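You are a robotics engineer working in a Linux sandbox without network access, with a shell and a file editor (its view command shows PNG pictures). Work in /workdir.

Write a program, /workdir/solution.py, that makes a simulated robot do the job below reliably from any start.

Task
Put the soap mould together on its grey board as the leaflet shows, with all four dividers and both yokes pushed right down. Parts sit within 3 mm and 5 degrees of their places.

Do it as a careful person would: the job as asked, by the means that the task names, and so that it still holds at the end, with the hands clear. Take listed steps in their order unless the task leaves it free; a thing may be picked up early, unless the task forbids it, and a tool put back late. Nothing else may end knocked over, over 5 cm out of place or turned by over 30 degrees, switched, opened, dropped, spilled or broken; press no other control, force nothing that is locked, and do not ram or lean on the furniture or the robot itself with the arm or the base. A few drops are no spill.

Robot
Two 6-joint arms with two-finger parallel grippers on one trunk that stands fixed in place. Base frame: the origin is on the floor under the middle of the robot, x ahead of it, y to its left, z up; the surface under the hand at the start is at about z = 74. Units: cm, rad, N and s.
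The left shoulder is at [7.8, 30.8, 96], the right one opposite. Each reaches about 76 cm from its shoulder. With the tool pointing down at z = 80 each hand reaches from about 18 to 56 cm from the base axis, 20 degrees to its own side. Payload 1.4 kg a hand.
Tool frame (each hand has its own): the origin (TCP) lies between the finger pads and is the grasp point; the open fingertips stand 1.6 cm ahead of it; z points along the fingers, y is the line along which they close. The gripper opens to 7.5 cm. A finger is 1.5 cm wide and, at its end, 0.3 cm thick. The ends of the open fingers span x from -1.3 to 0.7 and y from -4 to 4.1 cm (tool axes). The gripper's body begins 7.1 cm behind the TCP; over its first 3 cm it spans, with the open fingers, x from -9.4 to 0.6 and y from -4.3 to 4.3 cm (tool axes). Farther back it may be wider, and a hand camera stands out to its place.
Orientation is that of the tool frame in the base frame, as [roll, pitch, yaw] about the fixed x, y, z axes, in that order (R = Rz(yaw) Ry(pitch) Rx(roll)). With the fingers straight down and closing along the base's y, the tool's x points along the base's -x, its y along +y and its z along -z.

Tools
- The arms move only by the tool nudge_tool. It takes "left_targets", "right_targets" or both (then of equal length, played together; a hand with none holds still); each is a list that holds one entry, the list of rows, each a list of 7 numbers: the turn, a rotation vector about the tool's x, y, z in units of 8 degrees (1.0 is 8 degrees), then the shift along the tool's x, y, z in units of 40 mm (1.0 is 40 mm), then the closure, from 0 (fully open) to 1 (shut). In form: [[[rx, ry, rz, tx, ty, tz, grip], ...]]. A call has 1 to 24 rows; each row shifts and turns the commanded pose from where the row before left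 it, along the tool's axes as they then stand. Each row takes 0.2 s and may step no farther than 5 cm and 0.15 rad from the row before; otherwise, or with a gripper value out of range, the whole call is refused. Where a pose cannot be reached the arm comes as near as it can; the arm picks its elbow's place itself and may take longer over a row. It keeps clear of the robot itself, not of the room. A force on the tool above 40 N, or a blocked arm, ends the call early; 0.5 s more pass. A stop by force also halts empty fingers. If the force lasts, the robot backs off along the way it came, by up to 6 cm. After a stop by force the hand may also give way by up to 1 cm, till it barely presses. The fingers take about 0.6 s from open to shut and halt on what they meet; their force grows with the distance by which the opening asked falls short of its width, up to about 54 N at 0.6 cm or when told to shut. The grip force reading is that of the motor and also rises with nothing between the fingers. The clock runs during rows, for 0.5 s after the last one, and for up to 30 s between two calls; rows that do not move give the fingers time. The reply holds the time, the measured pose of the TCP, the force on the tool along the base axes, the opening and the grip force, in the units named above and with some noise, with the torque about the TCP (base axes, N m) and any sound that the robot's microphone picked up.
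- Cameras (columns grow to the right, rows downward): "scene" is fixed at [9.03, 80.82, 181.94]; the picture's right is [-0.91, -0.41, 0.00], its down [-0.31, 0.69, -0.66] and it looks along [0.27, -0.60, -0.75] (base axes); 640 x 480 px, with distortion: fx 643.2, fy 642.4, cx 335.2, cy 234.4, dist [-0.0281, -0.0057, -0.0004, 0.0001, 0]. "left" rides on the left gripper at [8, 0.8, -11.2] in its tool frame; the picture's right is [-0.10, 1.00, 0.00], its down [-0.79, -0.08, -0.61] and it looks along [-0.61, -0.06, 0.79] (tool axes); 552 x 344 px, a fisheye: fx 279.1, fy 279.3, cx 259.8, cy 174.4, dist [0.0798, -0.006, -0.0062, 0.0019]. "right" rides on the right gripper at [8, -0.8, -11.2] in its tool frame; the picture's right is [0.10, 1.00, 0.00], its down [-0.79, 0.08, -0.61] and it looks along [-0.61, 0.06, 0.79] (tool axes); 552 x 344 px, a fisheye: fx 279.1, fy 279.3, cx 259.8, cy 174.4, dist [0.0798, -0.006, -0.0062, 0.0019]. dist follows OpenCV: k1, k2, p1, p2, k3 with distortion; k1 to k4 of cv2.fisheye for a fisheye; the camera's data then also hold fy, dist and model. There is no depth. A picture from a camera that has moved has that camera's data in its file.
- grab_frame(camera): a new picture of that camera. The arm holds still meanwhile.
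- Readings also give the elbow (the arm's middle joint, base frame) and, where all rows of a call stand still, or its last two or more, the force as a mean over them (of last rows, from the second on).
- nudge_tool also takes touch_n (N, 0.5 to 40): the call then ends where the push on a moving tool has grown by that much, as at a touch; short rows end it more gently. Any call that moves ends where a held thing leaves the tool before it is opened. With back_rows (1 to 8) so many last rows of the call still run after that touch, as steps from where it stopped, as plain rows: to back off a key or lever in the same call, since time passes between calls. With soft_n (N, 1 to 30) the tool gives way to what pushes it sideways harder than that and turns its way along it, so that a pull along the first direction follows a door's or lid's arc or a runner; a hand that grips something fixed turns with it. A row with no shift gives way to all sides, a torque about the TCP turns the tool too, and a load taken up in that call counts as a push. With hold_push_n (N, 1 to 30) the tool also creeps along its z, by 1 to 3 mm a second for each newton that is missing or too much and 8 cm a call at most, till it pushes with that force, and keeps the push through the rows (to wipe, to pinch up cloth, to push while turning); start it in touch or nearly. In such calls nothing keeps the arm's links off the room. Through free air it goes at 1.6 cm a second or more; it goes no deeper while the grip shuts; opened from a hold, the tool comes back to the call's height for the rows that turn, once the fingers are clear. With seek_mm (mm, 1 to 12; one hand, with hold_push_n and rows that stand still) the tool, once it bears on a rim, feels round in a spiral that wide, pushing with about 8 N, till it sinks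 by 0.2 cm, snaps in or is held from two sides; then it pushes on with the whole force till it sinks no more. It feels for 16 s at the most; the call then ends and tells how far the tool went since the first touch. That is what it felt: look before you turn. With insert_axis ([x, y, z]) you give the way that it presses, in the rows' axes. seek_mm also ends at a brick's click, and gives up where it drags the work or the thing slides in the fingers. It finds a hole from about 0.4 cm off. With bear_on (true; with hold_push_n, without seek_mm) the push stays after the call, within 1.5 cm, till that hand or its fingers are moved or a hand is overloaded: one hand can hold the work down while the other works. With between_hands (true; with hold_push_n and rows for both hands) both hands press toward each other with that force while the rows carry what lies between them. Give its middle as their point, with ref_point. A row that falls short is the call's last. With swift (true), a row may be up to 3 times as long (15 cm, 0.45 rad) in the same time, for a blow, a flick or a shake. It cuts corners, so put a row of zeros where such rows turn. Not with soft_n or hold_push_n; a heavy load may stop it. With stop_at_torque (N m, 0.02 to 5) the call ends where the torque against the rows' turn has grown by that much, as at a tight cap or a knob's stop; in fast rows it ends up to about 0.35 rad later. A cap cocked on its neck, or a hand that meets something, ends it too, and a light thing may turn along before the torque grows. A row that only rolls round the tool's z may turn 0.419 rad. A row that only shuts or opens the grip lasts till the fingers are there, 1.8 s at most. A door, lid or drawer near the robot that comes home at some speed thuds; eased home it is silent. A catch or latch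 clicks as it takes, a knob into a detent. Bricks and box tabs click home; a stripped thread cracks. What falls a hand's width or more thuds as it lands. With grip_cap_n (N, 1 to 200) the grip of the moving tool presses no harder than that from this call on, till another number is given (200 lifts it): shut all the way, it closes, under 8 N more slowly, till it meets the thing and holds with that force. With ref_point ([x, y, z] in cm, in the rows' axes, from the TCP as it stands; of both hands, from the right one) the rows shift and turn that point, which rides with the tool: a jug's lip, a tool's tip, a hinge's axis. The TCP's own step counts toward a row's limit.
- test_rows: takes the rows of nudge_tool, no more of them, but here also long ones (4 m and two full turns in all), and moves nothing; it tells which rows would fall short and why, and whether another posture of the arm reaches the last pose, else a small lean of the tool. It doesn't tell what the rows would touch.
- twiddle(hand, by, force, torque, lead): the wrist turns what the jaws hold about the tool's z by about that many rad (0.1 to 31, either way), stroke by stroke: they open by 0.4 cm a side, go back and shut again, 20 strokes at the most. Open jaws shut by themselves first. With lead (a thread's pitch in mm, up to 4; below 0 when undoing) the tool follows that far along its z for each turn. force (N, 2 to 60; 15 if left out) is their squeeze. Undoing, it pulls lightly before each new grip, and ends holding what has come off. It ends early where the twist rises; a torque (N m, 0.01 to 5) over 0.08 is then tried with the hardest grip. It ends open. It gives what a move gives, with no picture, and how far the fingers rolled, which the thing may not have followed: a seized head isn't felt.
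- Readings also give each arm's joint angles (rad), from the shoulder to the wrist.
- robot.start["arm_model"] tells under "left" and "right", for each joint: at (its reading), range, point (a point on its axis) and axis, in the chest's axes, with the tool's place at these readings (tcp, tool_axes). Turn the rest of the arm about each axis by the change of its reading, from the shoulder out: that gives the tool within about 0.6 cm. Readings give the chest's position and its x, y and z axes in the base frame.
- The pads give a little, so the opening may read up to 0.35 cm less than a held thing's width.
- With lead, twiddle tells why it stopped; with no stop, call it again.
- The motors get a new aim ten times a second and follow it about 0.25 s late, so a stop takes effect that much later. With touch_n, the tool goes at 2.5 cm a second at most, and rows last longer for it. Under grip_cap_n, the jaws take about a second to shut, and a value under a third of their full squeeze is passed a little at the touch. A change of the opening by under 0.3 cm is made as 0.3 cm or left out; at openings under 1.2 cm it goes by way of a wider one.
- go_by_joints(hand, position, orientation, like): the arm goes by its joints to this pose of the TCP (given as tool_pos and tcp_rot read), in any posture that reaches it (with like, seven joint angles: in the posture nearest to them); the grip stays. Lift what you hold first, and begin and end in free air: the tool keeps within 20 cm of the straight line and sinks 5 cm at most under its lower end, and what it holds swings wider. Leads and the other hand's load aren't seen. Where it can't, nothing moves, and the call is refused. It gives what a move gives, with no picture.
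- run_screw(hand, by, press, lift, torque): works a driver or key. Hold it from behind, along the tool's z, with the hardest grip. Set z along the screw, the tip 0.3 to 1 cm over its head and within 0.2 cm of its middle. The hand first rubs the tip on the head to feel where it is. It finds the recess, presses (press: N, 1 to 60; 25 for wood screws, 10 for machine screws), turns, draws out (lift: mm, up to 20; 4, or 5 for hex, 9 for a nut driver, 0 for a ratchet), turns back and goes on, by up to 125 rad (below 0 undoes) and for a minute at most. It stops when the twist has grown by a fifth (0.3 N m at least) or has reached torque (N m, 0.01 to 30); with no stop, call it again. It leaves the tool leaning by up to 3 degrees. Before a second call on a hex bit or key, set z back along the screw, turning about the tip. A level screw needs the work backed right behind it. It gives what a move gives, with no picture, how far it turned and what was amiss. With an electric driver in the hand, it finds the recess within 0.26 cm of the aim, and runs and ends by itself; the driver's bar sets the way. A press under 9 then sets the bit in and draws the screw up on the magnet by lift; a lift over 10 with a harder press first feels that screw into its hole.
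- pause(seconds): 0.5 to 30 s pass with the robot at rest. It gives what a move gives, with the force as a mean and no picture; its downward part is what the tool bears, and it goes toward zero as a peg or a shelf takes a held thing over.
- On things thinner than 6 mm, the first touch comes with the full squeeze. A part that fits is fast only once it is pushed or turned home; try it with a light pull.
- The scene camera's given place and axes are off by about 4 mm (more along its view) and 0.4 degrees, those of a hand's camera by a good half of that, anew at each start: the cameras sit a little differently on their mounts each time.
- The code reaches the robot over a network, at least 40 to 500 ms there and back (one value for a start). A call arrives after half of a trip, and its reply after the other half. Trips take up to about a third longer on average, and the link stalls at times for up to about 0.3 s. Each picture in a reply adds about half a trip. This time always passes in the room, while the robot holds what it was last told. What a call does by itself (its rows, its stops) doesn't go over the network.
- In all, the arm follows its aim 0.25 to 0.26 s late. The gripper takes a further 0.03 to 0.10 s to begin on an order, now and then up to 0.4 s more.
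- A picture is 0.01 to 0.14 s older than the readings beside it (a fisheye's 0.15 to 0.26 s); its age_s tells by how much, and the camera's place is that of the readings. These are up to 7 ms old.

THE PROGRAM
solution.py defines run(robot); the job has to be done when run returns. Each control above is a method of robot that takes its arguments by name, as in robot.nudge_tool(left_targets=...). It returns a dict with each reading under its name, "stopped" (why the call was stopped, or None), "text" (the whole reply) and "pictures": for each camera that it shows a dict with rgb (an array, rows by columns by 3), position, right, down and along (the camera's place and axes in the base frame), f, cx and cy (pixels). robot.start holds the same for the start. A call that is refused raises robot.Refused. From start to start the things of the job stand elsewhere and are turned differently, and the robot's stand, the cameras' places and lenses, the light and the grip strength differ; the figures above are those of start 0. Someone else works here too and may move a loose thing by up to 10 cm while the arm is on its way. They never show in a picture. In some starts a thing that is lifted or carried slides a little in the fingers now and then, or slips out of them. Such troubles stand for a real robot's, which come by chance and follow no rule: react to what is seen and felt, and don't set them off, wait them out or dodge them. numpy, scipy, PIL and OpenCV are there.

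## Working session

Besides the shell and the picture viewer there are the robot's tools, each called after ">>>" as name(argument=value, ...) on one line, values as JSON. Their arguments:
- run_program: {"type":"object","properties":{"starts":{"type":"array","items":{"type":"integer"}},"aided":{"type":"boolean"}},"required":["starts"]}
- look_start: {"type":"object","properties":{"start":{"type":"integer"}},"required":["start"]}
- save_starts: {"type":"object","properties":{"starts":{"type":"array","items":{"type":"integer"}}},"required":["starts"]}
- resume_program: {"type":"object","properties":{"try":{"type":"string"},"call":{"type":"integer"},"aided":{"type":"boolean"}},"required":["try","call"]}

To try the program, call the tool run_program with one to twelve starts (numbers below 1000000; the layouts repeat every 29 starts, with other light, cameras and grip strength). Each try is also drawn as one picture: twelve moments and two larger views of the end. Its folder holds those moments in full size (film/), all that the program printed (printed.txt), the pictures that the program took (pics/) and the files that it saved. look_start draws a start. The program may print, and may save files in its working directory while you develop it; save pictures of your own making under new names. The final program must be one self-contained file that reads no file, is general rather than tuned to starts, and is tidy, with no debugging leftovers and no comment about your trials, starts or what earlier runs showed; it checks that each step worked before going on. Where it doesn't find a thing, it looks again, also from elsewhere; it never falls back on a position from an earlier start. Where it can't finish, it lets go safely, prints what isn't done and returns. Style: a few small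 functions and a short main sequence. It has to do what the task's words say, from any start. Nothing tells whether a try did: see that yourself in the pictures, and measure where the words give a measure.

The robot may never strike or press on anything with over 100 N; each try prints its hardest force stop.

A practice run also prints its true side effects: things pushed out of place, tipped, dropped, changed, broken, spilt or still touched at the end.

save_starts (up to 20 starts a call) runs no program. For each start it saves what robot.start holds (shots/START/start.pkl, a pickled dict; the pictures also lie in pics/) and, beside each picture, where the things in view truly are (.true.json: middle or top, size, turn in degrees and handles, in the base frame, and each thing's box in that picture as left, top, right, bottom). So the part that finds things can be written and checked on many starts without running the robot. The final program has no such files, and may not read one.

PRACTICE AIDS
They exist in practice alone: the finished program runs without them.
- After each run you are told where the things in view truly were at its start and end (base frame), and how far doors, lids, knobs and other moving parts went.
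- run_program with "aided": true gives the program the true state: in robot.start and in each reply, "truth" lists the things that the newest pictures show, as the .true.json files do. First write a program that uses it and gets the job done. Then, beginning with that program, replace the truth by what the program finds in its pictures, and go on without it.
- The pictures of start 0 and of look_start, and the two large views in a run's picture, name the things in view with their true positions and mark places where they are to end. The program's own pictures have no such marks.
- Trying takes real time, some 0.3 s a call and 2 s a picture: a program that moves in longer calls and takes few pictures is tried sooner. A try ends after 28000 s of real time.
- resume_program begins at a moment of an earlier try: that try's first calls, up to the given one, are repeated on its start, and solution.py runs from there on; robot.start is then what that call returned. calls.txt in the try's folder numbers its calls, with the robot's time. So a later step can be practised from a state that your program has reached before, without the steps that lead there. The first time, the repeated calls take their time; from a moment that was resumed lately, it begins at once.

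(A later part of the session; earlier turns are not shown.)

```bash
cd /workdir && ls && wc -l m/* && cat build.sh && cat m/a_geometry.py m/b_vision.py
```

```text
__pycache__
build.sh
m
pics
runs
shots
solution.py
src
start0
tmp
  173 m/a_geometry.py
  129 m/b_vision.py
   96 m/c_belief.py
  121 m/d_arm.py
  147 m/e_search.py
   90 m/f_world.py
  101 m/g_plan.py
  124 m/h_survey.py
   97 m/i_choice.py
   99 m/j_pick.py
  137 m/k_insert.py
   68 m/l_main.py
 1382 total
#!/bin/bash
# build.sh [final]
cd /workdir
if [ -z "$1" ]; then cat m/[a-y]_*.py tmp/devlog.py > solution.py; else cat m/[a-y]_*.py | grep -v '# dev$' > solution.py; fi
python3 -m py_compile solution.py && wc -l solution.py
"""Puts the soap mould together on its board.

The hand cameras find the board and the parts. Every picture also corrects a model of the arm
that took it, so that a held part can be set over its place to a fraction of a millimetre.
Lengths are in cm. World axes are the board's: x along it, y away from the robot, z up from the table.
"""
from collections import Counter, namedtuple
from contextlib import suppress
from itertools import permutations, product

import cv2
import numpy as np
from scipy import ndimage
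from scipy.linalg import block_diag
from scipy.spatial.transform import Rotation

inv = np.linalg.inv
DEG = np.pi / 180
X, Y, Z = 0, 1, 2


class Trouble(Exception):
    """A step did not work out."""


# ---------------------------------------------------------------- poses (all may be stacked)

def shift(*xyz):
    T = np.tile(np.eye(4), np.broadcast(*xyz).shape + (1, 1))
    T[..., X, 3], T[..., Y, 3], T[..., Z, 3] = xyz
    return T


def about(axis, angle):
    T = np.tile(np.eye(4), np.shape(angle) + (1, 1))
    i, j = (axis + 1) % 3, (axis + 2) % 3
    T[..., i, i] = T[..., j, j] = np.cos(angle)
    T[..., j, i], T[..., i, j] = np.sin(angle), -np.sin(angle)
    return T


def twist(v):
    """The pose with shift v[:3] and rotation vector v[3:]."""
    T = shift(v[..., 0], v[..., 1], v[..., 2])
    T[..., :3, :3] = Rotation.from_rotvec(v[..., 3:]).as_matrix()
    return T


def untwist(T):
    return np.concatenate([T[..., :3, 3], Rotation.from_matrix(T[..., :3, :3]).as_rotvec()], -1)


def flat(x, y, yaw, z=0.):
    return shift(x, y, z) @ about(Z, yaw)


def heading(T):
    return np.arctan2(T[..., Y, X], T[..., X, X])


def put(T, points):
    return points @ np.swapaxes(T[..., :3, :3], -1, -2) + T[..., None, :3, 3]


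def length(v):
    return np.linalg.norm(v, axis=-1)


# ---------------------------------------------------------------- the arm, from its shoulder
# Joints: swing, shoulder, elbow, wrist pitch, wrist roll, tool turn.

SHOULDERS = {'right': (6, -30, 0), 'left': (6, 30, 0)}
UPPER_ARM, FOREARM, WRIST = 26.4, np.hypot(24.5, 6), 7.4
ELBOW_BEND = np.arctan2(6, 24.5)
DOWN = about(Y, np.pi)
FLANGE = DOWN @ shift(4.4, 0, 16.63)
LOWEST = np.array([-2.4, -1.4, .35, -1.5, -1.45, -2.02])
HIGHEST = np.array([2.4, 1.9, 2.9, 1.5, 1.45, 2.02])


def wrist_pose(q):
    upper, fore, pitch = q[..., 1], q[..., 1] + q[..., 2] - ELBOW_BEND, q[..., 1:4].sum(-1) - np.pi
    out = 2 + UPPER_ARM * np.sin(upper) + FOREARM * np.sin(fore) - WRIST * np.sin(pitch)
    up = UPPER_ARM * np.cos(upper) + FOREARM * np.cos(fore) - WRIST * np.cos(pitch)
    return about(Z, q[..., 0]) @ shift(out, 0, up) @ about(Y, pitch)


def forward(q):
    return wrist_pose(q) @ about(X, q[..., 4]) @ about(Z, q[..., 5]) @ FLANGE


def backward(T, stretch=1):
    """The joint angles for a tool pose; NaN where it is too far away."""
    T = T @ inv(FLANGE)
    swing = np.arctan2(T[..., Y, 3], T[..., X, 3])
    M = about(Z, -swing) @ T
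    pitch = np.arctan2(M[..., X, Z], M[..., Z, Z])
    out, up = M[..., X, 3] - 2 + WRIST * np.sin(pitch), M[..., Z, 3] + WRIST * np.cos(pitch)
    cosine = (out**2 + up**2 - UPPER_ARM**2 - FOREARM**2) / (2 * UPPER_ARM * FOREARM)
    bend = np.arccos(np.where(abs(cosine) <= stretch, np.clip(cosine, -1, 1), np.nan))
    upper = np.arctan2(out, up) - np.arctan2(FOREARM * np.sin(bend), UPPER_ARM + FOREARM * np.cos(bend))
    elbow = bend + ELBOW_BEND
    roll, turn = -np.arcsin(np.clip(M[..., Y, Z], -1, 1)), np.arctan2(M[..., Y, X], M[..., Y, Y])
    return np.stack([swing, upper, elbow, pitch - upper - elbow + np.pi, roll, turn], -1)


def slack(q):
    """How far the nearest joint is from the end of its range (below zero: out of reach)."""
    return np.nan_to_num(np.minimum(q - LOWEST, HIGHEST - q).min(-1), nan=-1)


# A finger in slices: (z, lowest x, thickness); it reaches to x = 0.6 throughout.
FINGER = np.array([(1.6, -.7, .38), (0, -1.8, .66), (-1, -2.5, .86), (-3, -4, 1.68),
                   (-5, -6.2, 2.55), (-6, -9.4, 2.7), (-7.5, -9.4, 2.7)])
WIDE = 7.5


# ---------------------------------------------------------------- the things

TABLE, GREY, WHITE, WOOD, RED, BLUE, BROWN = range(7)


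class Shape:
    """A solid made of boxes (x0, x1, y0, y1, z0, z1), each mirrored along x. Grooves face +y."""

    def __init__(self, name, colour, *boxes):
        self.name, self.colour = name, colour
        boxes = [b for x0, x1, *rest in boxes
                 for b in ([(-x1, x1, *rest)] if x0 == 0 else [(x0, x1, *rest), (-x1, -x0, *rest)])]
        self.boxes = np.array(boxes, float).reshape(-1, 3, 2)
        self.bounds = np.stack([self.boxes[..., 0].min(0), self.boxes[..., 1].max(0)], -1)
        self.half_length, self.half_width, self.height = self.bounds[:, 1]
        self.points, self.tangents = self.edges()
        self.lines = np.unique(np.where(self.tangents, 99, self.points), axis=0, return_inverse=True)[1].ravel()

    def edges(self, step=.25):
        """Points along all edges, and the way each edge runs."""
        cuts = [np.unique(self.boxes[:, axis]) for axis in range(3)]
        cells = np.stack(np.meshgrid(*[(c[1:] + c[:-1]) / 2 for c in cuts], indexing='ij'), -1)[..., None, :]
        solid = np.pad(((cells > self.boxes[..., 0]) & (cells < self.boxes[..., 1])).all(-1).any(-1), 1)
        points, axes = [], []
        for a, b, c in (X, Y, Z), (Y, X, Z), (Z, X, Y):
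            s = np.moveaxis(solid, a, 0)[1:-1]
            for i, j, k in np.argwhere(s[:, 1:, 1:] ^ s[:, :-1, 1:] ^ s[:, 1:, :-1] ^ s[:, :-1, :-1]):
                count = max(1, round((cuts[a][i + 1] - cuts[a][i]) / step))
                run = np.zeros((count, 3))
                run[:, a] = np.linspace(cuts[a][i], cuts[a][i + 1], 2 * count + 1)[1::2]
                run[:, b], run[:, c] = cuts[b][j], cuts[c][k]
                points.append(run)
                axes += [a] * count
        return np.vstack(points), np.eye(3)[axes]


BOARD = Shape('board', GREY, (0, 15.15, -9, 9, 0, 1.4), (0, 10, 7.75, 9, 1.4, 2.57), (0, 10, -9, -7.75, 1.4, 2.57),
              (14.12, 15.15, 5.82, 9, 1.4, 2.57), (14.12, 15.15, -9, -5.82, 1.4, 2.57))
PLATE = Shape('plate', WHITE, (0, 9, -6, 6, 1.4, 2.2))
SIDE = Shape('side', WOOD, (0, 9, -.8, .8, 0, 5.5), (0, 11.33, -.8, .2, 0, 5.5), (10.55, 11.33, -.8, .8, 0, 5.5),
             (11.33, 14, -.8, .8, 0, 4.5), (13.08, 14, -.8, .8, 0, 5.5))
END = Shape('end', WOOD, (0, 6.55, -.7, .3, 0, 5.5), (.275, 6.55, -.7, .7, 0, 5.5))
LONG = Shape('long divider', WHITE, (0, 9.4, -.2, .2, 0, 2.22), (.275, 4.225, -.2, .2, 0, 4.5), (4.775, 9.4, -.2, .2, 0, 4.5))
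CROSS = Shape('cross divider', BLUE, (0, 5.95, -.2, .2, 2.28, 4.5), (.275, 5.95, -.2, .2, 0, 4.5))
YOKE = Shape('yoke', RED, (0, 9.2, -.8, .8, 1.2, 3), (0, 5.98, -.8, .8, 0, 3), (7.75, 9.2, -.8, .8, 0, 3))

# Where the parts belong, in the leaflet's order.
SEATS = {SIDE: [flat(0, 6.875, np.pi, 1.4), flat(0, -6.875, 0, 1.4)],
         END: [flat(9.775, 0, 90 * DEG, 1.4), flat(-9.775, 0, -90 * DEG, 1.4)],
         LONG: [flat(0, 0, 0, 2.2)],
         CROSS: [flat(x, 0, 90 * DEG, 2.2) for x in (0, -4.5, 4.5)],
         YOKE: [flat(x, 0, 90 * DEG, 4.7) for x in (-12.2, 12.2)]}
GROOVED, DIVIDERS = (SIDE, END), (LONG, CROSS)
RACK_FLOOR = .6


# ---------------------------------------------------------------- pictures

# Each colour as (log red/green, log blue/green, log brightness) beside the gripper's grey, and its spread.
HUES = np.array([[-.3, -.17, .75], [-.03, .05, .2], [0, -.03, 1.25], [.28, -.65, .7],
                 [.55, -.2, .1], [-1, .5, .4], [.4, -.38, 0]], np.float32)
SPREADS = np.array([[.1, .09, .45], [.07, .07, .35], [.07, .08, .35], [.1, .2, .5],
                    [.15, .12, .5], [.35, .2, .6], [.1, .12, .5]], np.float32)


def camera_pose(shot):
    T = shift(*shot['position'])
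    T[:3, :3] = Rotation.from_matrix(np.column_stack([shot['right'], shot['down'], shot['along']])).as_matrix()
    return T


def sample(image, uv):
    """The image's values at these pixels (rows by columns by 2), zero outside."""
    uv = uv.astype(np.float32)
    return cv2.remap(image, uv[..., 0], uv[..., 1], cv2.INTER_LINEAR)


class Picture:
    """A hand camera's picture, with its colours told apart and the hand masked out."""

    def __init__(self, shot, arm):
        self.arm, self.q, self.pose = arm, arm.q, None
        self.rgb = shot['rgb'].astype(np.float32)
        self.focus, self.centre = np.array([shot['f'], shot['fy']]), np.array([shot['cx'], shot['cy']])
        self.bulge = [*shot['dist'][::-1], 1]
        smooth = cv2.GaussianBlur(self.rgb, (0, 0), .6) + 2
        r, g, b = np.moveaxis(np.log(smooth / np.median(smooth[305:335, 200:330], (0, 1))), -1, 0)
        tone = np.stack([r - g, b - g, g], -1)
        odds = np.array([np.exp(-.5 * (((tone - h) / s)**2).sum(-1)) for h, s in zip(HUES, SPREADS)])
        self.clear = self.beside_hand(inv(arm.mount), arm.opening)
        self.colours = odds / (odds.sum(0) + 1e-3) * self.clear

    def pixels(self, points):
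        aside = np.sqrt(points[..., X]**2 + points[..., Y]**2) + 1e-9
        angle = np.minimum(np.arctan2(aside, points[..., Z]), 1.4)
        return points[..., :2] * (angle * np.polyval(self.bulge, angle**2) / aside)[..., None] * self.focus + self.centre

    def rays(self, uv):
        xy = (uv - self.centre) / self.focus
        angle = radius = length(xy)[..., None] + 1e-9
        for _ in range(6):
            angle = radius / np.polyval(self.bulge, angle**2)
        return np.concatenate([xy * np.sin(angle) / radius, np.cos(angle)], -1)

    def beside_hand(self, tool, opening):
        solids = [list(product((-9.4, .6), np.linspace(-5, 5, 5), (-5.7, -11)))]
        for side, i in product((-1, 1), range(len(FINGER) - 1)):
            solids.append([(x, side * (opening / 2 + y), z)
                           for z, x0, thick in FINGER[i:i + 2] for x in (x0, .6) for y in (0, thick)])
        clear = np.pad(np.ones(np.array(self.rgb.shape[:2]) - 2, np.uint8), 1)
        for corners in solids:
            cv2.fillConvexPoly(clear, cv2.convexHull(self.pixels(put(tool, np.array(corners))).astype(np.int32)), 0)
        return (ndimage.distance_transform_edt(clear) > 6).astype(np.float32)

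    def at(self, image, points):
        """The values of one of this picture's layers where it shows these world points."""
        return sample(image, self.pixels(put(inv(self.pose), points)))


def cast(rays, scene):
    """For each ray from the camera: the distance to what it hits, that thing's index and a number for the face."""
    depth, thing, face = np.full(len(rays), 1e3), np.full(len(rays), -1), np.zeros(len(rays), int)
    for index, (shape, pose) in enumerate(scene):
        eye, ways = inv(pose)[:3, 3], rays @ pose[:3, :3] + 1e-12
        a, b = (shape.bounds[:, 0] - eye) / ways, (shape.bounds[:, 1] - eye) / ways
        near = np.flatnonzero(np.minimum(a, b).max(1) < np.maximum(a, b).min(1))
        for box in shape.boxes:
            a, b = (box[:, 0] - eye) / ways[near], (box[:, 1] - eye) / ways[near]
            enter, axis = np.minimum(a, b).max(1), np.minimum(a, b).argmax(1)
            hit = (enter > 0) & (enter < np.maximum(a, b).min(1)) & (enter < depth[near])
            i, enter, axis = near[hit], enter[hit], axis[hit]
            depth[i], thing[i] = enter, index
            face[i] = 10000 * index + axis + 3 * np.round(50 * (eye[axis] + enter * ways[i, axis]))
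    return depth, thing, face


class Edges:
    """The edge points of a scene (shapes, posed in camera axes) that a picture should show."""

    def __init__(self, picture, scene, wanted):
        owner = np.concatenate([np.full(len(scene[i][0].points), i) for i in wanted])
        own = np.vstack([scene[i][0].points for i in wanted])
        spots = np.vstack([put(scene[i][1], scene[i][0].points) for i in wanted])
        ways = np.vstack([scene[i][0].tangents @ scene[i][1][:3, :3].T for i in wanted])
        uv = picture.pixels(spots)
        along = picture.pixels(spots + .01 * ways) - uv
        normal = along[:, ::-1] * [1, -1] / (length(along)[:, None] + 1e-9)
        keep = np.flatnonzero((sample(picture.clear, uv[None])[0] > .99) & (length(spots) < 60))
        keep = keep[cast(spots[keep] / length(spots[keep])[:, None], scene)[0] > length(spots[keep]) - .03]
        beside = uv[keep, None] + normal[keep, None] * np.array([-2.2, -.15, .15, 2.2])[:, None]
        _, thing, face = cast(picture.rays(beside).reshape(-1, 3), scene)
        face, colour = face.reshape(-1, 4), np.array([s.colour for s, _ in scene] + [TABLE])[thing].reshape(-1, 4)
        self.crisp, self.outline = [(v[:, 0] == v[:, 1]) & (v[:, 1] != v[:, 2]) & (v[:, 2] == v[:, 3])
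                                    for v in (face, colour)]
        self.owner, self.points, self.uv, self.normal = owner[keep], own[keep], uv[keep], normal[keep]
        self.sides = colour[:, 1:3]
        line = np.concatenate([scene[i][0].lines + 1000 * i for i in wanted])[keep]
        self.weight = np.minimum(1, length(along[keep]) * 8) * 4 / np.sqrt(np.bincount(line, self.crisp)[line] + 1)

    def find(self, picture, reach):
        """How far along its normal each point's edge really lies, and the weight of that finding."""
        if not len(self.uv):
            return np.zeros(0), np.zeros(0)
        step = .5 if reach > 3 else .25
        pad, row = int(2 / step), np.arange(len(self.uv))
        ticks = np.arange(-reach - 2, reach + 2.01, step)
        lines = self.uv[:, None] + self.normal[:, None] * ticks[:, None]
        colours = np.array([sample(layer, lines) for layer in picture.colours])
        lead = colours[self.sides[:, 0], row] - colours[self.sides[:, 1], row]
        change, ticks = lead[:, :-2 * pad] - lead[:, 2 * pad:], ticks[pad:-pad]
        nearness = np.exp(-.5 * (ticks / reach)**2) * (sample(picture.clear, lines)[:, pad:-pad] > .5)
        if reach > 3:
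            best = (change * nearness).argmax(1)
            return ticks[best], self.weight * self.outline * ((change * nearness)[row, best] > .5)
        along = self.normal[:, None, ::-1] * [1, -1]
        shade = sum(sample(picture.rgb, lines + k * along) for k in (-1, 0, 1)) / 3
        slope = length(shade[:, pad + 3:3 - pad] - shade[:, pad - 3:-3 - pad])
        best = (slope * nearness).argmax(1)
        peak = slope[row, best]
        crest = np.maximum(slope - .6 * peak[:, None], 0) * (abs(ticks - ticks[best, None]) < 1.6)
        found = (self.crisp & (peak > 9) & (abs(ticks[best]) < reach)
                 & ((self.sides[:, 0] == self.sides[:, 1]) | (change[row, best] > .2)))
        return crest @ ticks / (crest.sum(1) + 1e-9), self.weight * found * np.minimum(1, peak / 30)**2
```

```bash
cd /workdir && cat m/c_belief.py m/d_arm.py
```

```text
# ---------------------------------------------------------------- what is known, and how well

def spread(cm, degrees):
    """Standard deviations for a pose: three shifts and three turns."""
    return np.r_[np.broadcast_to(cm, 3), np.broadcast_to(degrees, 3) * DEG]


class Belief:
    """All unknown numbers with their covariance: a Kalman filter's state."""

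    def __init__(self):
        self.x, self.P = np.zeros(0), np.zeros((0, 0))

    def add(self, sigma):
        self.x, self.P = np.r_[self.x, 0 * sigma], block_diag(self.P, np.diag(sigma**2))
        return np.arange(len(self.x) - len(sigma), len(self.x))

    def fade(self, at, sigma, keep=0.):
        self.x[at] *= keep
        self.P[at] *= keep
        self.P[:, at] *= keep
        self.loosen(at, sigma * np.sqrt(1 - keep**2))

    def loosen(self, at, sigma):
        self.P[at, at] += sigma**2


class Thing:
    """A body whose pose the pictures refine. While an arm holds it, that pose is in the tool's axes."""

    def __init__(self, belief, shape, pose, sigma, seat=None):
        self.belief, self.shape, self.at = belief, shape, belief.add(sigma)
        self.origin, self.holder, self.seat = pose, None, seat
        self.shown, self.match, self.failures = 0, 0., []

    def reset(self, pose, sigma, holder=None):
        self.origin, self.holder = pose, holder
        self.belief.fade(self.at, sigma)

    def loosen(self, sigma):
        self.belief.loosen(self.at, sigma)

    def own_pose(self, x=None):
        change = twist((self.belief.x if x is None else x)[..., self.at])
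        return change @ self.origin if self.holder else self.origin @ change

    def pose(self, x=None):
        return self.holder.tool(x=x) @ self.own_pose(x) if self.holder else self.own_pose(x)


STANDING = spread((.5, .5, .02), (.2, .1, 3))
FIXED = spread(1e-3, 1e-3)


def findings(picture, scene, wanted, reach):
    """Edge points as lines in the picture: owner, own coordinates, line normal, line offset, weight."""
    edges = Edges(picture, scene, wanted)
    offset, weight = edges.find(picture, reach)
    return edges, (edges.owner, edges.points, edges.normal, (edges.normal * edges.uv).sum(1) + offset, weight)


def misses(picture, poses, lines):
    """How many pixels each point lies off its line, and how that changes with the pose matrix of its owner."""
    owner, points, normal, offset, _ = lines
    points = np.c_[points, np.ones(len(points))]
    spots = np.einsum('nij,nj->ni', poses[owner, :3], points)
    across = (picture.pixels(spots + 1e-4 * np.eye(4, 3, -1)[:, None]) * normal).sum(-1)
    return across[0] - offset, (((across[1:] - across[0]).T / 1e-4)[:, :, None] * points[:, None]).reshape(-1, 12)


def adjust(picture, poses_for, x, prior, lines, scale):
    """Robust Gauss-Newton steps that bring the edge points onto their lines. Gives the state and its information."""
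    mean, information = prior
    for _ in range(3):
        poses = poses_for(x + 1e-5 * np.eye(len(x) + 1, len(x), -1))
        slopes = (poses[:, 1:, :3] - poses[:, :1, :3]).reshape(len(poses), len(x), 12) / 1e-5
        miss, gain = misses(picture, poses[:, 0], lines)
        J = np.zeros((len(miss), len(x)))
        for i in np.unique(lines[0]):
            J[lines[0] == i] = gain[lines[0] == i] @ slopes[i].T
        weight = lines[-1] / (1 + (miss / scale)**2)**2 / max(2 * scale, 1)**2
        H = information + J.T @ (J * weight[:, None])
        x = x - np.linalg.solve(H, information @ (x - mean) + J.T @ (weight * miss))
    return x, H


def fit(picture, shapes, poses_for, x, prior, wanted, reach):
    """Fits the state to a picture, from coarse to fine. Also gives, by shape, the edge points due and the share found."""
    for reach in [r for r in (30, 20, 12, 6, 3) if r <= reach] + [2, 2]:
        edges, lines = findings(picture, list(zip(shapes, poses_for(x))), wanted, reach)
        x, H = adjust(picture, poses_for, x, prior, lines, reach / (2.5 if reach > 3 else 4))
    good = (abs(misses(picture, poses_for(x), lines)[0]) < .8) & (lines[-1] > 0)
    due = np.bincount(edges.owner, edges.crisp, len(shapes))
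    return x, H, due, np.bincount(edges.owner, good, len(shapes)) / np.maximum(due, 1)


# ---------------------------------------------------------------- an arm

FLEX = spread(.08, .2)
LAG = np.array([.3, .9, .6, .55, .52, .5]) * DEG  # how far friction keeps each moving joint behind its aim


class Arm:
    """Moves one arm, and maps its joint readings to where its tool truly is."""

    def __init__(self, robot, name, stand):
        self.robot, self.name, self.stand, self.belief = robot, name, stand, stand.belief
        self.shoulder = shift(*np.add(SHOULDERS[name], robot.start['chest position']))
        self.offsets = self.belief.add(np.full(6, 3 * DEG))
        self.sag = self.belief.add(np.array([.9, .3]) * DEG)
        self.footing = self.belief.add(spread(1, 1.2))
        self.mounting = self.belief.add(spread(.2, .25))
        self.flex = self.belief.add(FLEX)
        self.read(robot.start)
        self.mount = inv(self.shoulder @ forward(self.q)) @ camera_pose(robot.start['pictures'][name])
        self.rest = backward(about(Z, 15 * DEG * (name == 'left')) @ shift(20, 0, 5) @ DOWN)
        self.aim, self.lead, self.q_seen = self.q, 0, self.q
        self.gap, self.load, self.tied = WIDE, None, False

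    def root(self, x):
        return self.stand.pose(x) @ self.shoulder @ twist(x[..., self.footing])

    def errors(self, q, x):
        levers = FOREARM * np.sin(q[..., 1] + q[..., 2] - ELBOW_BEND), UPPER_ARM * np.sin(q[..., 1])
        sag = x[..., self.sag] * np.stack([sum(levers) / 40 - 1, levers[0] / 20 - 1], -1)
        return x[..., self.offsets] + sag @ np.eye(2, 6, 1)

    def tool(self, q=None, x=None):
        q, x = self.q if q is None else q, self.belief.x if x is None else x
        return self.root(x) @ forward(q + self.errors(q, x)) @ twist(x[..., self.flex])

    def camera(self, q, x):
        return self.tool(q, x) @ self.mount @ twist(x[..., self.mounting])

    def joints(self, tool):
        """The readings at which the tool truly has this pose."""
        x = self.belief.x
        true = backward(inv(self.root(x)) @ tool @ inv(twist(x[self.flex])))
        return true - self.errors(true - self.errors(true, x), x)

    def read(self, reply):
        tool = shift(*reply[self.name + '_tool_pos'])
        tool[:3, :3] = Rotation.from_euler('xyz', reply[self.name + '_tcp_rot']).as_matrix()
        self.q, self.opening = backward(inv(self.shoulder) @ tool, 2), reply[self.name + '_gripper_width']

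    def play(self, aims, **options):
        """Commands these joint angles, one a row."""
        for first in range(0, len(aims), 24):
            batch = np.vstack([self.aim, aims[first:first + 24]])
            steps = untwist(inv(forward(batch[:-1])) @ forward(batch[1:]))
            rows = np.c_[steps[:, 3:] / (8 * DEG), steps[:, :3] / 4, np.full(len(steps), 1 - self.gap / WIDE)]
            reply = self.robot.nudge_tool(**{self.name + '_targets': [rows.tolist()]}, **options)
            self.aim = batch[-1]
            self.read(reply)
            if reply['stopped'] or 'out of reach' in reply['text']:
                self.resume()
                raise Trouble(f'the {self.name} arm was stopped')

    def resume(self):
        """After a stop the commanded pose is unknown; an absolute move to where the tool is makes it known."""
        self.aim, tool = self.q, self.shoulder @ forward(self.q)
        self.read(self.robot.go_by_joints(hand=self.name, position=tool[:3, 3].tolist(),
                                          orientation=Rotation.from_matrix(tool[:3, :3]).as_euler('xyz').tolist()))

    def follow(self, path, pace=3., free=True, **options):
        """Runs through these joint readings at this many cm a row, leading each joint by its lag.
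        What the joints then miss in free air is taken partly as an error of the command."""
        aims, start = [self.aim], self.q
        for goal in path:
            way = np.clip((goal - start) / (.1 * DEG), -1, 1)
            self.lead = LAG * way + .5 * self.lead * (1 - abs(way))
            if abs(start + self.lead - aims[-1]).max() > .3 * DEG:
                aims.append(start + self.lead)
            aims.extend(stride(start + self.lead, goal + self.lead, pace))
            start = goal
        self.play(np.array(aims[1:]), **options)
        miss = untwist(inv(forward(start)) @ forward(self.q)) / spread(.6, 1.2)
        self.aim = self.aim + .4 * free * (self.q - start) / max(1, length(miss))

    def glide(self, *tools, pace=1., **options):
        """Moves the tool through these poses along straight lines."""
        poses = [self.tool()]
        for tool in tools:
            step = untwist(inv(poses[-1]) @ tool)
            poses.extend(poses[-1] @ twist(np.linspace(0, 1, int(length(step[:3]) / 1.2) + 2)[1:, None] * step))
        path = self.joints(np.array(poses[1:]))
        if slack(path).min() < -.03:
            raise Trouble(f'the {self.name} arm does not reach')
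        self.follow(path, pace, **options)

    def rise(self, height):
        """Lifts the tool straight up, as far as it reaches."""
        tools = shift(0, 0, np.linspace(0, height, 21)) @ self.tool()
        self.glide(tools[max(0, np.cumprod(slack(self.joints(tools)) > .01).sum() - 1)])

    def set_gap(self, gap):
        self.gap = gap
        self.follow([self.q], free=False)

    def picture(self):
        self.read(self.robot.pause(seconds=.5))
        return Picture(self.robot.grab_frame(camera=self.name)['pictures'][self.name], self)

    def relax(self, q):
        """What a picture told about the arm's flex holds less the farther the arm has moved since."""
        self.belief.fade(self.flex, FLEX, np.exp(-length(q - self.q_seen) / .5 - .002))
        self.q_seen = q


def stride(start, goal, pace):
    """Joint angles from start (left out) to goal, at most this many cm (or 2 degrees for each cm) apart."""
    fine = forward(np.linspace(start, goal, 9))
    steps = untwist(inv(fine[:-1]) @ fine[1:])
    count = np.ceil(8 * max(length(steps[:, :3]).max(), length(steps[:, 3:]).max() / (2 * DEG), 1e-6) / pace)
    return np.linspace(start, goal, int(count) + 1)[1:]
```

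```bash
cd /workdir && cat m/e_search.py m/f_world.py m/g_plan.py
```

```text
# ---------------------------------------------------------------- finding things

CELL = .25
TALLEST = 18.5  # of what stands on the table, the leaflet aside
CORNER = np.array([-66, -40])
GRID = np.stack(np.meshgrid(np.arange(-66, 66.1, CELL), np.arange(-40, 40.1, CELL), [0]), -1)[:, :, 0]


def rectangle(half_length, half_width, columns, rows):
    return np.array(list(product(np.linspace(-half_length, half_length, columns),
                                 np.linspace(-half_width, half_width, rows), [0])))


def mean_at(layer, cells, yaw, points):
    """The mean of a top-view layer over a pattern of points, turned by yaw and set on each of these cells."""
    return sample(layer, cells[:, None] + put(about(Z, yaw), points)[:, :2] / CELL).mean(1)


def best_poses(likely, rate, step, count):
    """The best-rated flat poses on the likely cells of the grid, a few cm apart."""
    cells, yaws, found = np.argwhere(likely)[:30000, ::-1], np.arange(0, 180, step) * DEG, []
    scores = np.array([rate(cells, yaw) for yaw in yaws]) if len(cells) else np.zeros((0, 0))
    spots = cells * CELL + CORNER
    while scores.size and len(found) < count and scores.max() > 0:
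        i, j = np.unravel_index(scores.argmax(), scores.shape)
        found.append(flat(*spots[j], yaws[i]))
        along, across = abs(put(inv(found[-1]), np.c_[spots, 0 * spots[:, 0]])[:, :2].T)
        scores[:, (along < 7) & (across < 1.5)] = 0
    return found


def spot_board(picture):
    """Where this picture, from its present pose, puts the board: a white plate in a grey frame. None if nowhere."""
    ahead = flat(*picture.pose[:2, 3], np.arctan2(*picture.pose[1::-1, Z]) - 90 * DEG, 2) @ shift(0, 25, 0)
    white, grey, green = [picture.at(picture.colours[c], put(ahead, GRID)) for c in (WHITE, GREY, TABLE)]
    plate, rim = rectangle(8.5, 5.5, 9, 7), rectangle(14, 8, 15, 9)
    rim = rim[(abs(rim[:, X]) > 9.5) | (abs(rim[:, Y]) > 6.5)]

    def rate(cells, yaw):
        return mean_at(white - grey - green, cells, yaw, plate) + mean_at(grey - white - green, cells, yaw, rim) - .6

    found = best_poses((cv2.blur(white, (25, 25)) > .3) & (GRID[..., :2] % 1 == 0).all(-1), rate, 4, 1)
    return ahead @ found[0] @ shift(0, 0, -2) if found else None


def top_view(pictures, z, layer):
    """The mean of a layer over the pictures that show each grid point at this height."""
    total, count = 0, .3
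    for picture in pictures:
        spots = put(inv(picture.pose), GRID[::4, ::4] + (0, 0, z))
        coarse = np.dstack([picture.pixels(spots), np.clip(3 - length(spots) / 20, 0, 1)]).astype(np.float32)
        fine = sample(coarse, GRID[..., :2] - CORNER)
        uv, weight = fine[..., :2], cv2.erode(sample(picture.clear, fine[..., :2]), None)[..., None] * fine[..., 2:]
        total, count = total + weight * np.atleast_3d(layer(picture, uv)), count + weight
    return total / count


def edge_tensor(image):
    gx, gy = cv2.Scharr(image, -1, 1, 0) / 16, cv2.Scharr(image, -1, 0, 1) / 16
    return np.stack([(gx * gx).sum(-1), (gy * gy).sum(-1), (gx * gy).sum(-1)], -1)


def edge_layer(picture, uv):
    tensor = edge_tensor(sample(picture.rgb, uv))
    return tensor / (tensor[..., :1] + tensor[..., 1:2] + 40**2)


def spot_parts(pictures, shape, floor, taken):
    """Rated poses at which the pictures agree on an upright part's colour and on the edges of its top."""
    def colour(picture, uv):
        return sample(picture.colours[shape.colour] - picture.colours[TABLE], uv)

    top = floor + shape.height
    body = sum(top_view(pictures, top - down, colour) for down in (.2, .4 * shape.height))[..., 0] / 2
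    edges = top_view(pictures, top, edge_layer)
    half, width = shape.half_length, shape.half_width
    patterns = rectangle(half - .3, width / 2, 15, 2), rectangle(half, width + 1.2, 9, 2), rectangle(half + 1, .1, 2, 2)

    def rate(cells, yaw):
        c, s = np.cos(yaw), np.sin(yaw)
        rims = mean_at(edges, cells, yaw, rectangle(half - .5, width, 15, 2)) @ (s * s, c * c, -2 * s * c)
        ends = mean_at(edges, cells, yaw, rectangle(half, width / 2, 2, 2)) @ (c * c, s * s, 2 * s * c)
        inside, flanks, tips = [mean_at(body, cells, yaw, points) for points in patterns]
        return inside - .3 * flanks - .15 * tips + rims + .4 * ends - .85

    likely = (body > .1) & (body > cv2.blur(body, (33, 33)) + .1) & ~taken
    return [shift(0, 0, floor) @ pose for pose in best_poses(likely, rate, 2, 3)]


def groove_side(pictures, part):
    """Above zero if the pictures show the part's grooves on its +y face, below zero if on the other."""
    shape, evidence = part.shape, 0
    middle, step, depth = (9.78, 1.15, .6) if shape is SIDE else (0, .8, .4)
    for picture, x, side in product(pictures, {middle, -middle}, (1, -1)):
        eye = (inv(part.pose()) @ picture.pose)[:3, 3]
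        spots = [(shape.half_width - depth / 2, 0)] + [(shape.half_width, z) for z in (.7, 1.5) if side * eye[Y] > 5]
        points = put(part.pose(), np.array([[(x + k * step, side * y, shape.height - z) for k in (-1, 0, 1)]
                                            for y, z in spots]))
        shade = np.log(picture.at(picture.rgb, points) + 5)
        contrast = np.minimum(length(shade[:, 1] - shade[:, 0]), length(shade[:, 1] - shade[:, 2]))
        weight = picture.at(picture.clear, points).min(1) * (20 / length(eye - (x, 0, shape.height)))**2
        evidence += side * np.minimum(contrast, .5) @ weight
    return evidence


def spot_leaflet(pictures):
    """The pose of the leaflet's foot, a long edge with table before it (-y) and paper behind; None if not seen."""
    paper = top_view(pictures, 0, lambda p, uv: sample(p.colours[WHITE] - p.colours[TABLE], uv))[..., 0]
    line = rectangle(20, 0, 21, 1)

    def rate(cells, yaw):
        yaw -= np.pi * (yaw > np.pi / 2)
        return mean_at(paper, cells, yaw, line + (0, .6, 0)) - mean_at(paper, cells, yaw, line - (0, .6, 0)) - .7

    found = best_poses((abs(GRID[..., X]) < 15) & (abs(GRID[..., Y] - 17) < 7) & (GRID[..., X] % 1 == 0), rate, 1, 1)
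    return found[0] @ about(Z, np.pi * (found[0][X, X] < 0)) if found else None


def footprints(scene, margin, cells):
    covered = np.zeros(cells.shape[:2], bool)
    for shape, pose in scene:
        covered |= (abs(put(inv(pose), cells)[..., :2]) < shape.bounds[:2, 1] + margin).all(-1)
    return covered


def carve(pictures, scene):
    """For each square cm, how high something other than this scene may stand there."""
    cells = GRID[::4, ::4]
    heights = np.full(cells.shape[:2], TALLEST)
    for picture in pictures:
        table = cv2.erode(picture.colours[TABLE], None)
        for z in 14, 11, 8, 5, 2.5, 0:
            heights[(picture.at(table, cells + (0, 0, z)) > .7) & (heights > z)] = z
    bare = ndimage.binary_opening(heights == 0, np.ones((3, 3)))
    rows, columns = np.nonzero(bare)
    heights[np.cumsum(bare, 0) == 0] = 0
    heights[footprints(scene, 2.5, cells)] = 0
    heights = ndimage.grey_opening(heights, 2)
    heights[footprints([(s, pose) for s, pose in scene if s in DIVIDERS], (-2.5, 2.5), cells)] = 2
    leaflet = spot_leaflet(pictures)
    if leaflet is not None:
        along, behind = np.moveaxis(put(inv(leaflet), cells)[..., :2], -1, 0)
        heights = np.where((abs(along) < 22) & (behind > -.5), np.minimum(3.5 * behind + 1, 30), heights)
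    heights[rows.max() + 2:] = heights[:, columns.max() + 2:] = heights[:, :columns.min()] = 99
    return heights


# ---------------------------------------------------------------- the table as the robot knows it

TABLE_HEIGHT = 74
BODY = np.array([[(-15, 14.5), (-42, 42), (80, 85)], [(-15, 12), (-37, -23), (80, 100)], [(-15, 12), (23, 37), (80, 100)]])
GUARDED = np.array([(-15, 16.8), (-43.8, 43.8), (78, 85.5)])  # the robot keeps its hands out of this box
PARKED_HAND = np.array([(-10, 10), (-6, 6), (-30, 2)])
FIELD_X, FIELD_Y, FIELD_Z = np.arange(-66, 67), np.arange(-40, 41), np.arange(46)


def box_distance(points, box):
    outside = abs(points - box.mean(1)) - (box[:, 1] - box[:, 0]) / 2
    return length(np.maximum(outside, 0)) + np.minimum(outside.max(-1), 0)


class World:
    def __init__(self, robot):
        self.belief = Belief()
        self.stand = Thing(self.belief, None, shift(0, 0, -TABLE_HEIGHT), spread((3, 3, .3), (.01, .01, 5)))
        self.arms = [Arm(robot, name, self.stand) for name in SHOULDERS]
        self.board = [Thing(self.belief, shape, np.eye(4), FIXED) for shape in (BOARD, PLATE)]
        self.parts, self.last_seen = [], []
        self.set_heights(np.full((len(FIELD_Y), len(FIELD_X)), TALLEST))

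    def set_heights(self, heights):
        """Takes the heights of all that isn't part of the job, and keeps the distance to it."""
        solid = FIELD_Z < heights.T[..., None]
        self.heights = heights
        self.field = ndimage.distance_transform_edt(~solid) - ndimage.distance_transform_edt(solid) - .5

    def forget(self, part):
        self.last_seen.append(part.pose()[:3, 3])
        self.parts.remove(part)
        if part.holder:
            part.holder.load = None

    def distance(self, points, arm, ignore=()):
        """From each point to the nearest thing other than this arm and its load."""
        corner = FIELD_X[0], FIELD_Y[0], 0
        room = ndimage.map_coordinates(self.field, (points - corner).T, order=1, mode='nearest')
        boxes = [(self.stand.pose(), box) for box in BODY]
        boxes += [(a.tool(a.rest), PARKED_HAND) for a in self.arms if a is not arm]
        for pose, box in boxes:
            room = np.minimum(room, box_distance(put(inv(pose), points), box))
        low = points[:, Z] < 12
        boxes = [(np.eye(4), box) for thing in self.board for box in thing.shape.boxes]
        boxes += [(p.pose(), p.shape.bounds) for p in self.parts if not p.holder and p not in ignore]
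        near = [box_distance(put(inv(pose), points[low]), box) for pose, box in boxes]
        room[low] = np.min(near + [room[low], points[low, Z]], 0)
        return room

    def learn(self, picture, reach=12, trust=1., start=None):
        """Corrects the arm's model and the poses of all things in view. Tells whether the picture fitted."""
        things, belief, arm = self.board + self.parts, self.belief, picture.arm

        def poses_for(x):
            eye = inv(arm.camera(picture.q, x))
            return np.array([eye @ t.pose(x) for t in things])

        arm.relax(picture.q)
        known = inv(belief.P)
        x, H, due, match = fit(picture, [t.shape for t in things], poses_for, belief.x if start is None else start,
                               (belief.x, known), range(len(things)), reach)
        for thing, count, share in zip(things, due, match):
            thing.shown, thing.match = count, share
        fitted = due @ match > max(40, .35 * due.sum())
        if fitted:
            belief.x, belief.P = x, inv(known + trust * (H - known))
        picture.pose = arm.camera(picture.q, belief.x)
        return fitted

    def find_board(self, picture, first):
        """Ties an arm to the board by a picture that shows it. The first one sets the world's axes."""
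        arm, start, origin = picture.arm, self.belief.x.copy(), self.stand.origin
        picture.pose = arm.camera(picture.q, start)
        board = spot_board(picture)
        if board is None:
            return False
        away = board[:3, 3] - self.stand.pose()[:3, 3] if first else np.eye(3)[Y]
        board = board @ about(Z, np.pi * (board[:2, Y] @ away[:2] < 0))
        if first:
            self.stand.origin = inv(board) @ origin
        else:
            root = arm.root(start)
            start[arm.footing] = untwist(twist(start[arm.footing]) @ inv(root) @ inv(board) @ root)
        arm.tied = self.learn(picture, 30, .003, start)
        if not arm.tied:
            self.stand.origin = origin
        return arm.tied


# ---------------------------------------------------------------- planning motions

def hand_balls(gap, step):
    """The hand as balls (x, y, z, radius) in the tool's axes, with their safety margins."""
    balls = []
    for z in np.arange(1.6, -6, -2 * step):
        x0, thick = [np.interp(-z, -FINGER[:, 0], FINGER[:, i]) for i in (1, 2)]
        balls += [(x, side * (gap / 2 + thick), z, .1) for side in (-1, 1)
                  for x in np.linspace(x0, .6, 2 + int((.6 - x0) / step / (1 if z > -2 else 2)))]
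    balls += [(x, y, -8, 1.8) for x in (-8.5, -4.4, -.3) for y in (-3.5, 0, 3.5)]
    balls += [(8.3, 0, -11.6, 2.5), (4, 0, -12, 1.5), (-4.4, 0, -12, 4), (-4.4, 0, -16.6, 3.8)]
    return np.array(balls)


WRIST_BALLS = np.array([(3.5, 0, 0, 3.8), (6.5, 0, 0, 3.8), (0, 0, WRIST, 4.5)])


def load_balls(shape, pose):
    xs = np.linspace(-1, 1, int(shape.half_length) + 2) * shape.half_length
    corners = np.array(list(product(xs, [0], (.6, shape.height - .6))))
    return np.c_[put(pose, corners), np.full(len(corners), .8)]


def clearance(world, arm, q, balls, ignore=()):
    """The room that the hand has at each of these joint readings; -9 where it cannot be there."""
    room, fine = np.full(q.shape[:-1], -9.), slack(q) > -.02
    if fine.any():
        q, x = q[fine], world.belief.x
        wrist = arm.root(x) @ wrist_pose(q + arm.errors(q, x))
        centres = np.hstack([put(arm.tool(q), balls[:, :3]), put(wrist, WRIST_BALLS[:, :3])])
        distance = world.distance(centres.reshape(-1, 3), arm, ignore).reshape(len(q), -1)
        guard = box_distance(put(arm.shoulder @ forward(q), balls[:, :3]), GUARDED) - balls[:, 3]
        room[fine] = np.c_[distance - np.r_[balls[:, 3], WRIST_BALLS[:, 3]], 2 * guard].min(1)
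    return room


def route(world, arm, start, goal, balls):
    """Joint readings that lead from start to goal through two turning points, with as much room as can be found."""
    ends, random = np.array([start, goal]), np.random.default_rng(0)
    tools, outward = forward(ends), np.c_[np.cos(ends[:, 0]), np.sin(ends[:, 0])]
    fractions = np.linspace(0, 1, 9)[1:, None, None, None]

    def rate(choices):
        """A choice moves each end inward and upward, and some way toward the other end."""
        inward, up, toward = np.moveaxis(choices, -1, 0)
        vias = backward(shift(-inward * outward[:, 0], -inward * outward[:, 1], up) @ tools)
        vias += toward[..., None] * np.array([vias[:, 1], vias[:, 0]]).swapaxes(0, 1) - toward[..., None] * vias
        points = np.concatenate([np.tile(start, (len(vias), 1, 1)), vias, np.tile(goal, (len(vias), 1, 1))], 1)
        legs = np.diff(points, axis=1)
        middle = points[:, 1] + np.linspace(0, 1, 17)[:, None, None] * legs[:, 1]
        samples = np.vstack([(points[:, :3:2] + fractions * legs[:, ::2]).swapaxes(1, 2).reshape(16, -1, 6), middle])
        room = clearance(world, arm, samples, balls)
        cost = np.exp(-room / .7).sum(0) + .3 * np.nansum(length(legs), 1) + .05 * up.sum(1)
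        return cost, room.min(0), points[:, 1:]

    best = np.array([(0, 0, .3)] * 2)
    cost, room, path = [v[0] for v in rate(best[None])]
    for scale in (1, .6, .35) if room < 2.5 else ():
        choices = best + scale * random.normal((2, 3, -.1), (5, 4, .15), (40, 2, 3))
        choices[..., 2] = np.clip(choices[..., 2], 0, .5)
        costs, rooms, paths = rate(choices)
        if costs.min() < cost:
            cost, room, path, best = [v[costs.argmin()] for v in (costs, rooms, paths, choices)]
    return path, room


def travel(world, arm, goal):
    balls = hand_balls(arm.gap, 1.5)
    if arm.load:
        balls = np.vstack([balls, load_balls(arm.load.shape, arm.load.own_pose())])
    path, room = route(world, arm, arm.q, goal, balls)
    if room < min(0, clearance(world, arm, np.array([arm.q, goal]), balls).min()) - .3:
        raise Trouble(f'no free way for the {arm.name} arm')
    arm.follow(path, 2.5 if arm.load else 4)


def viewpoint(world, arm, target, distance, turn=0.):
    """Joint readings from which the camera sees the target beyond the fingers, or None."""
    farther, lean, aside = np.array(list(product((1, 1.15, 1.3, 1.5), range(-20, 51, 5), range(-60, 61, 20)))).T
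    way = target - arm.root(world.belief.x)[:3, 3]
    sight = about(Y, -20 * DEG)
    tools = (shift(*target) @ about(Z, np.arctan2(way[Y], way[X]) + turn + aside * DEG) @ about(Y, -lean * DEG) @ sight
             @ shift(0, 0, distance * farther) @ inv(sight) @ DOWN @ shift(*-arm.mount[:3, 3]))
    q = arm.joints(tools)
    cost = abs(lean) / 20 + 4 * farther + abs(aside) / 40
    cost[(slack(q) < .05) | (clearance(world, arm, q, hand_balls(WIDE, 1.5)) < .7)] = np.inf
    return q[cost.argmin()] if np.isfinite(cost.min()) else None


def park(world, *arms):
    for arm in arms:
        if length(arm.q - arm.rest) > .2:
            travel(world, arm, arm.rest)


def call_up(world, arm, goal):
    """Takes the other arm out of the way, then sends this one to its goal."""
    park(world, *[other for other in world.arms if other is not arm])
    travel(world, arm, goal)
```

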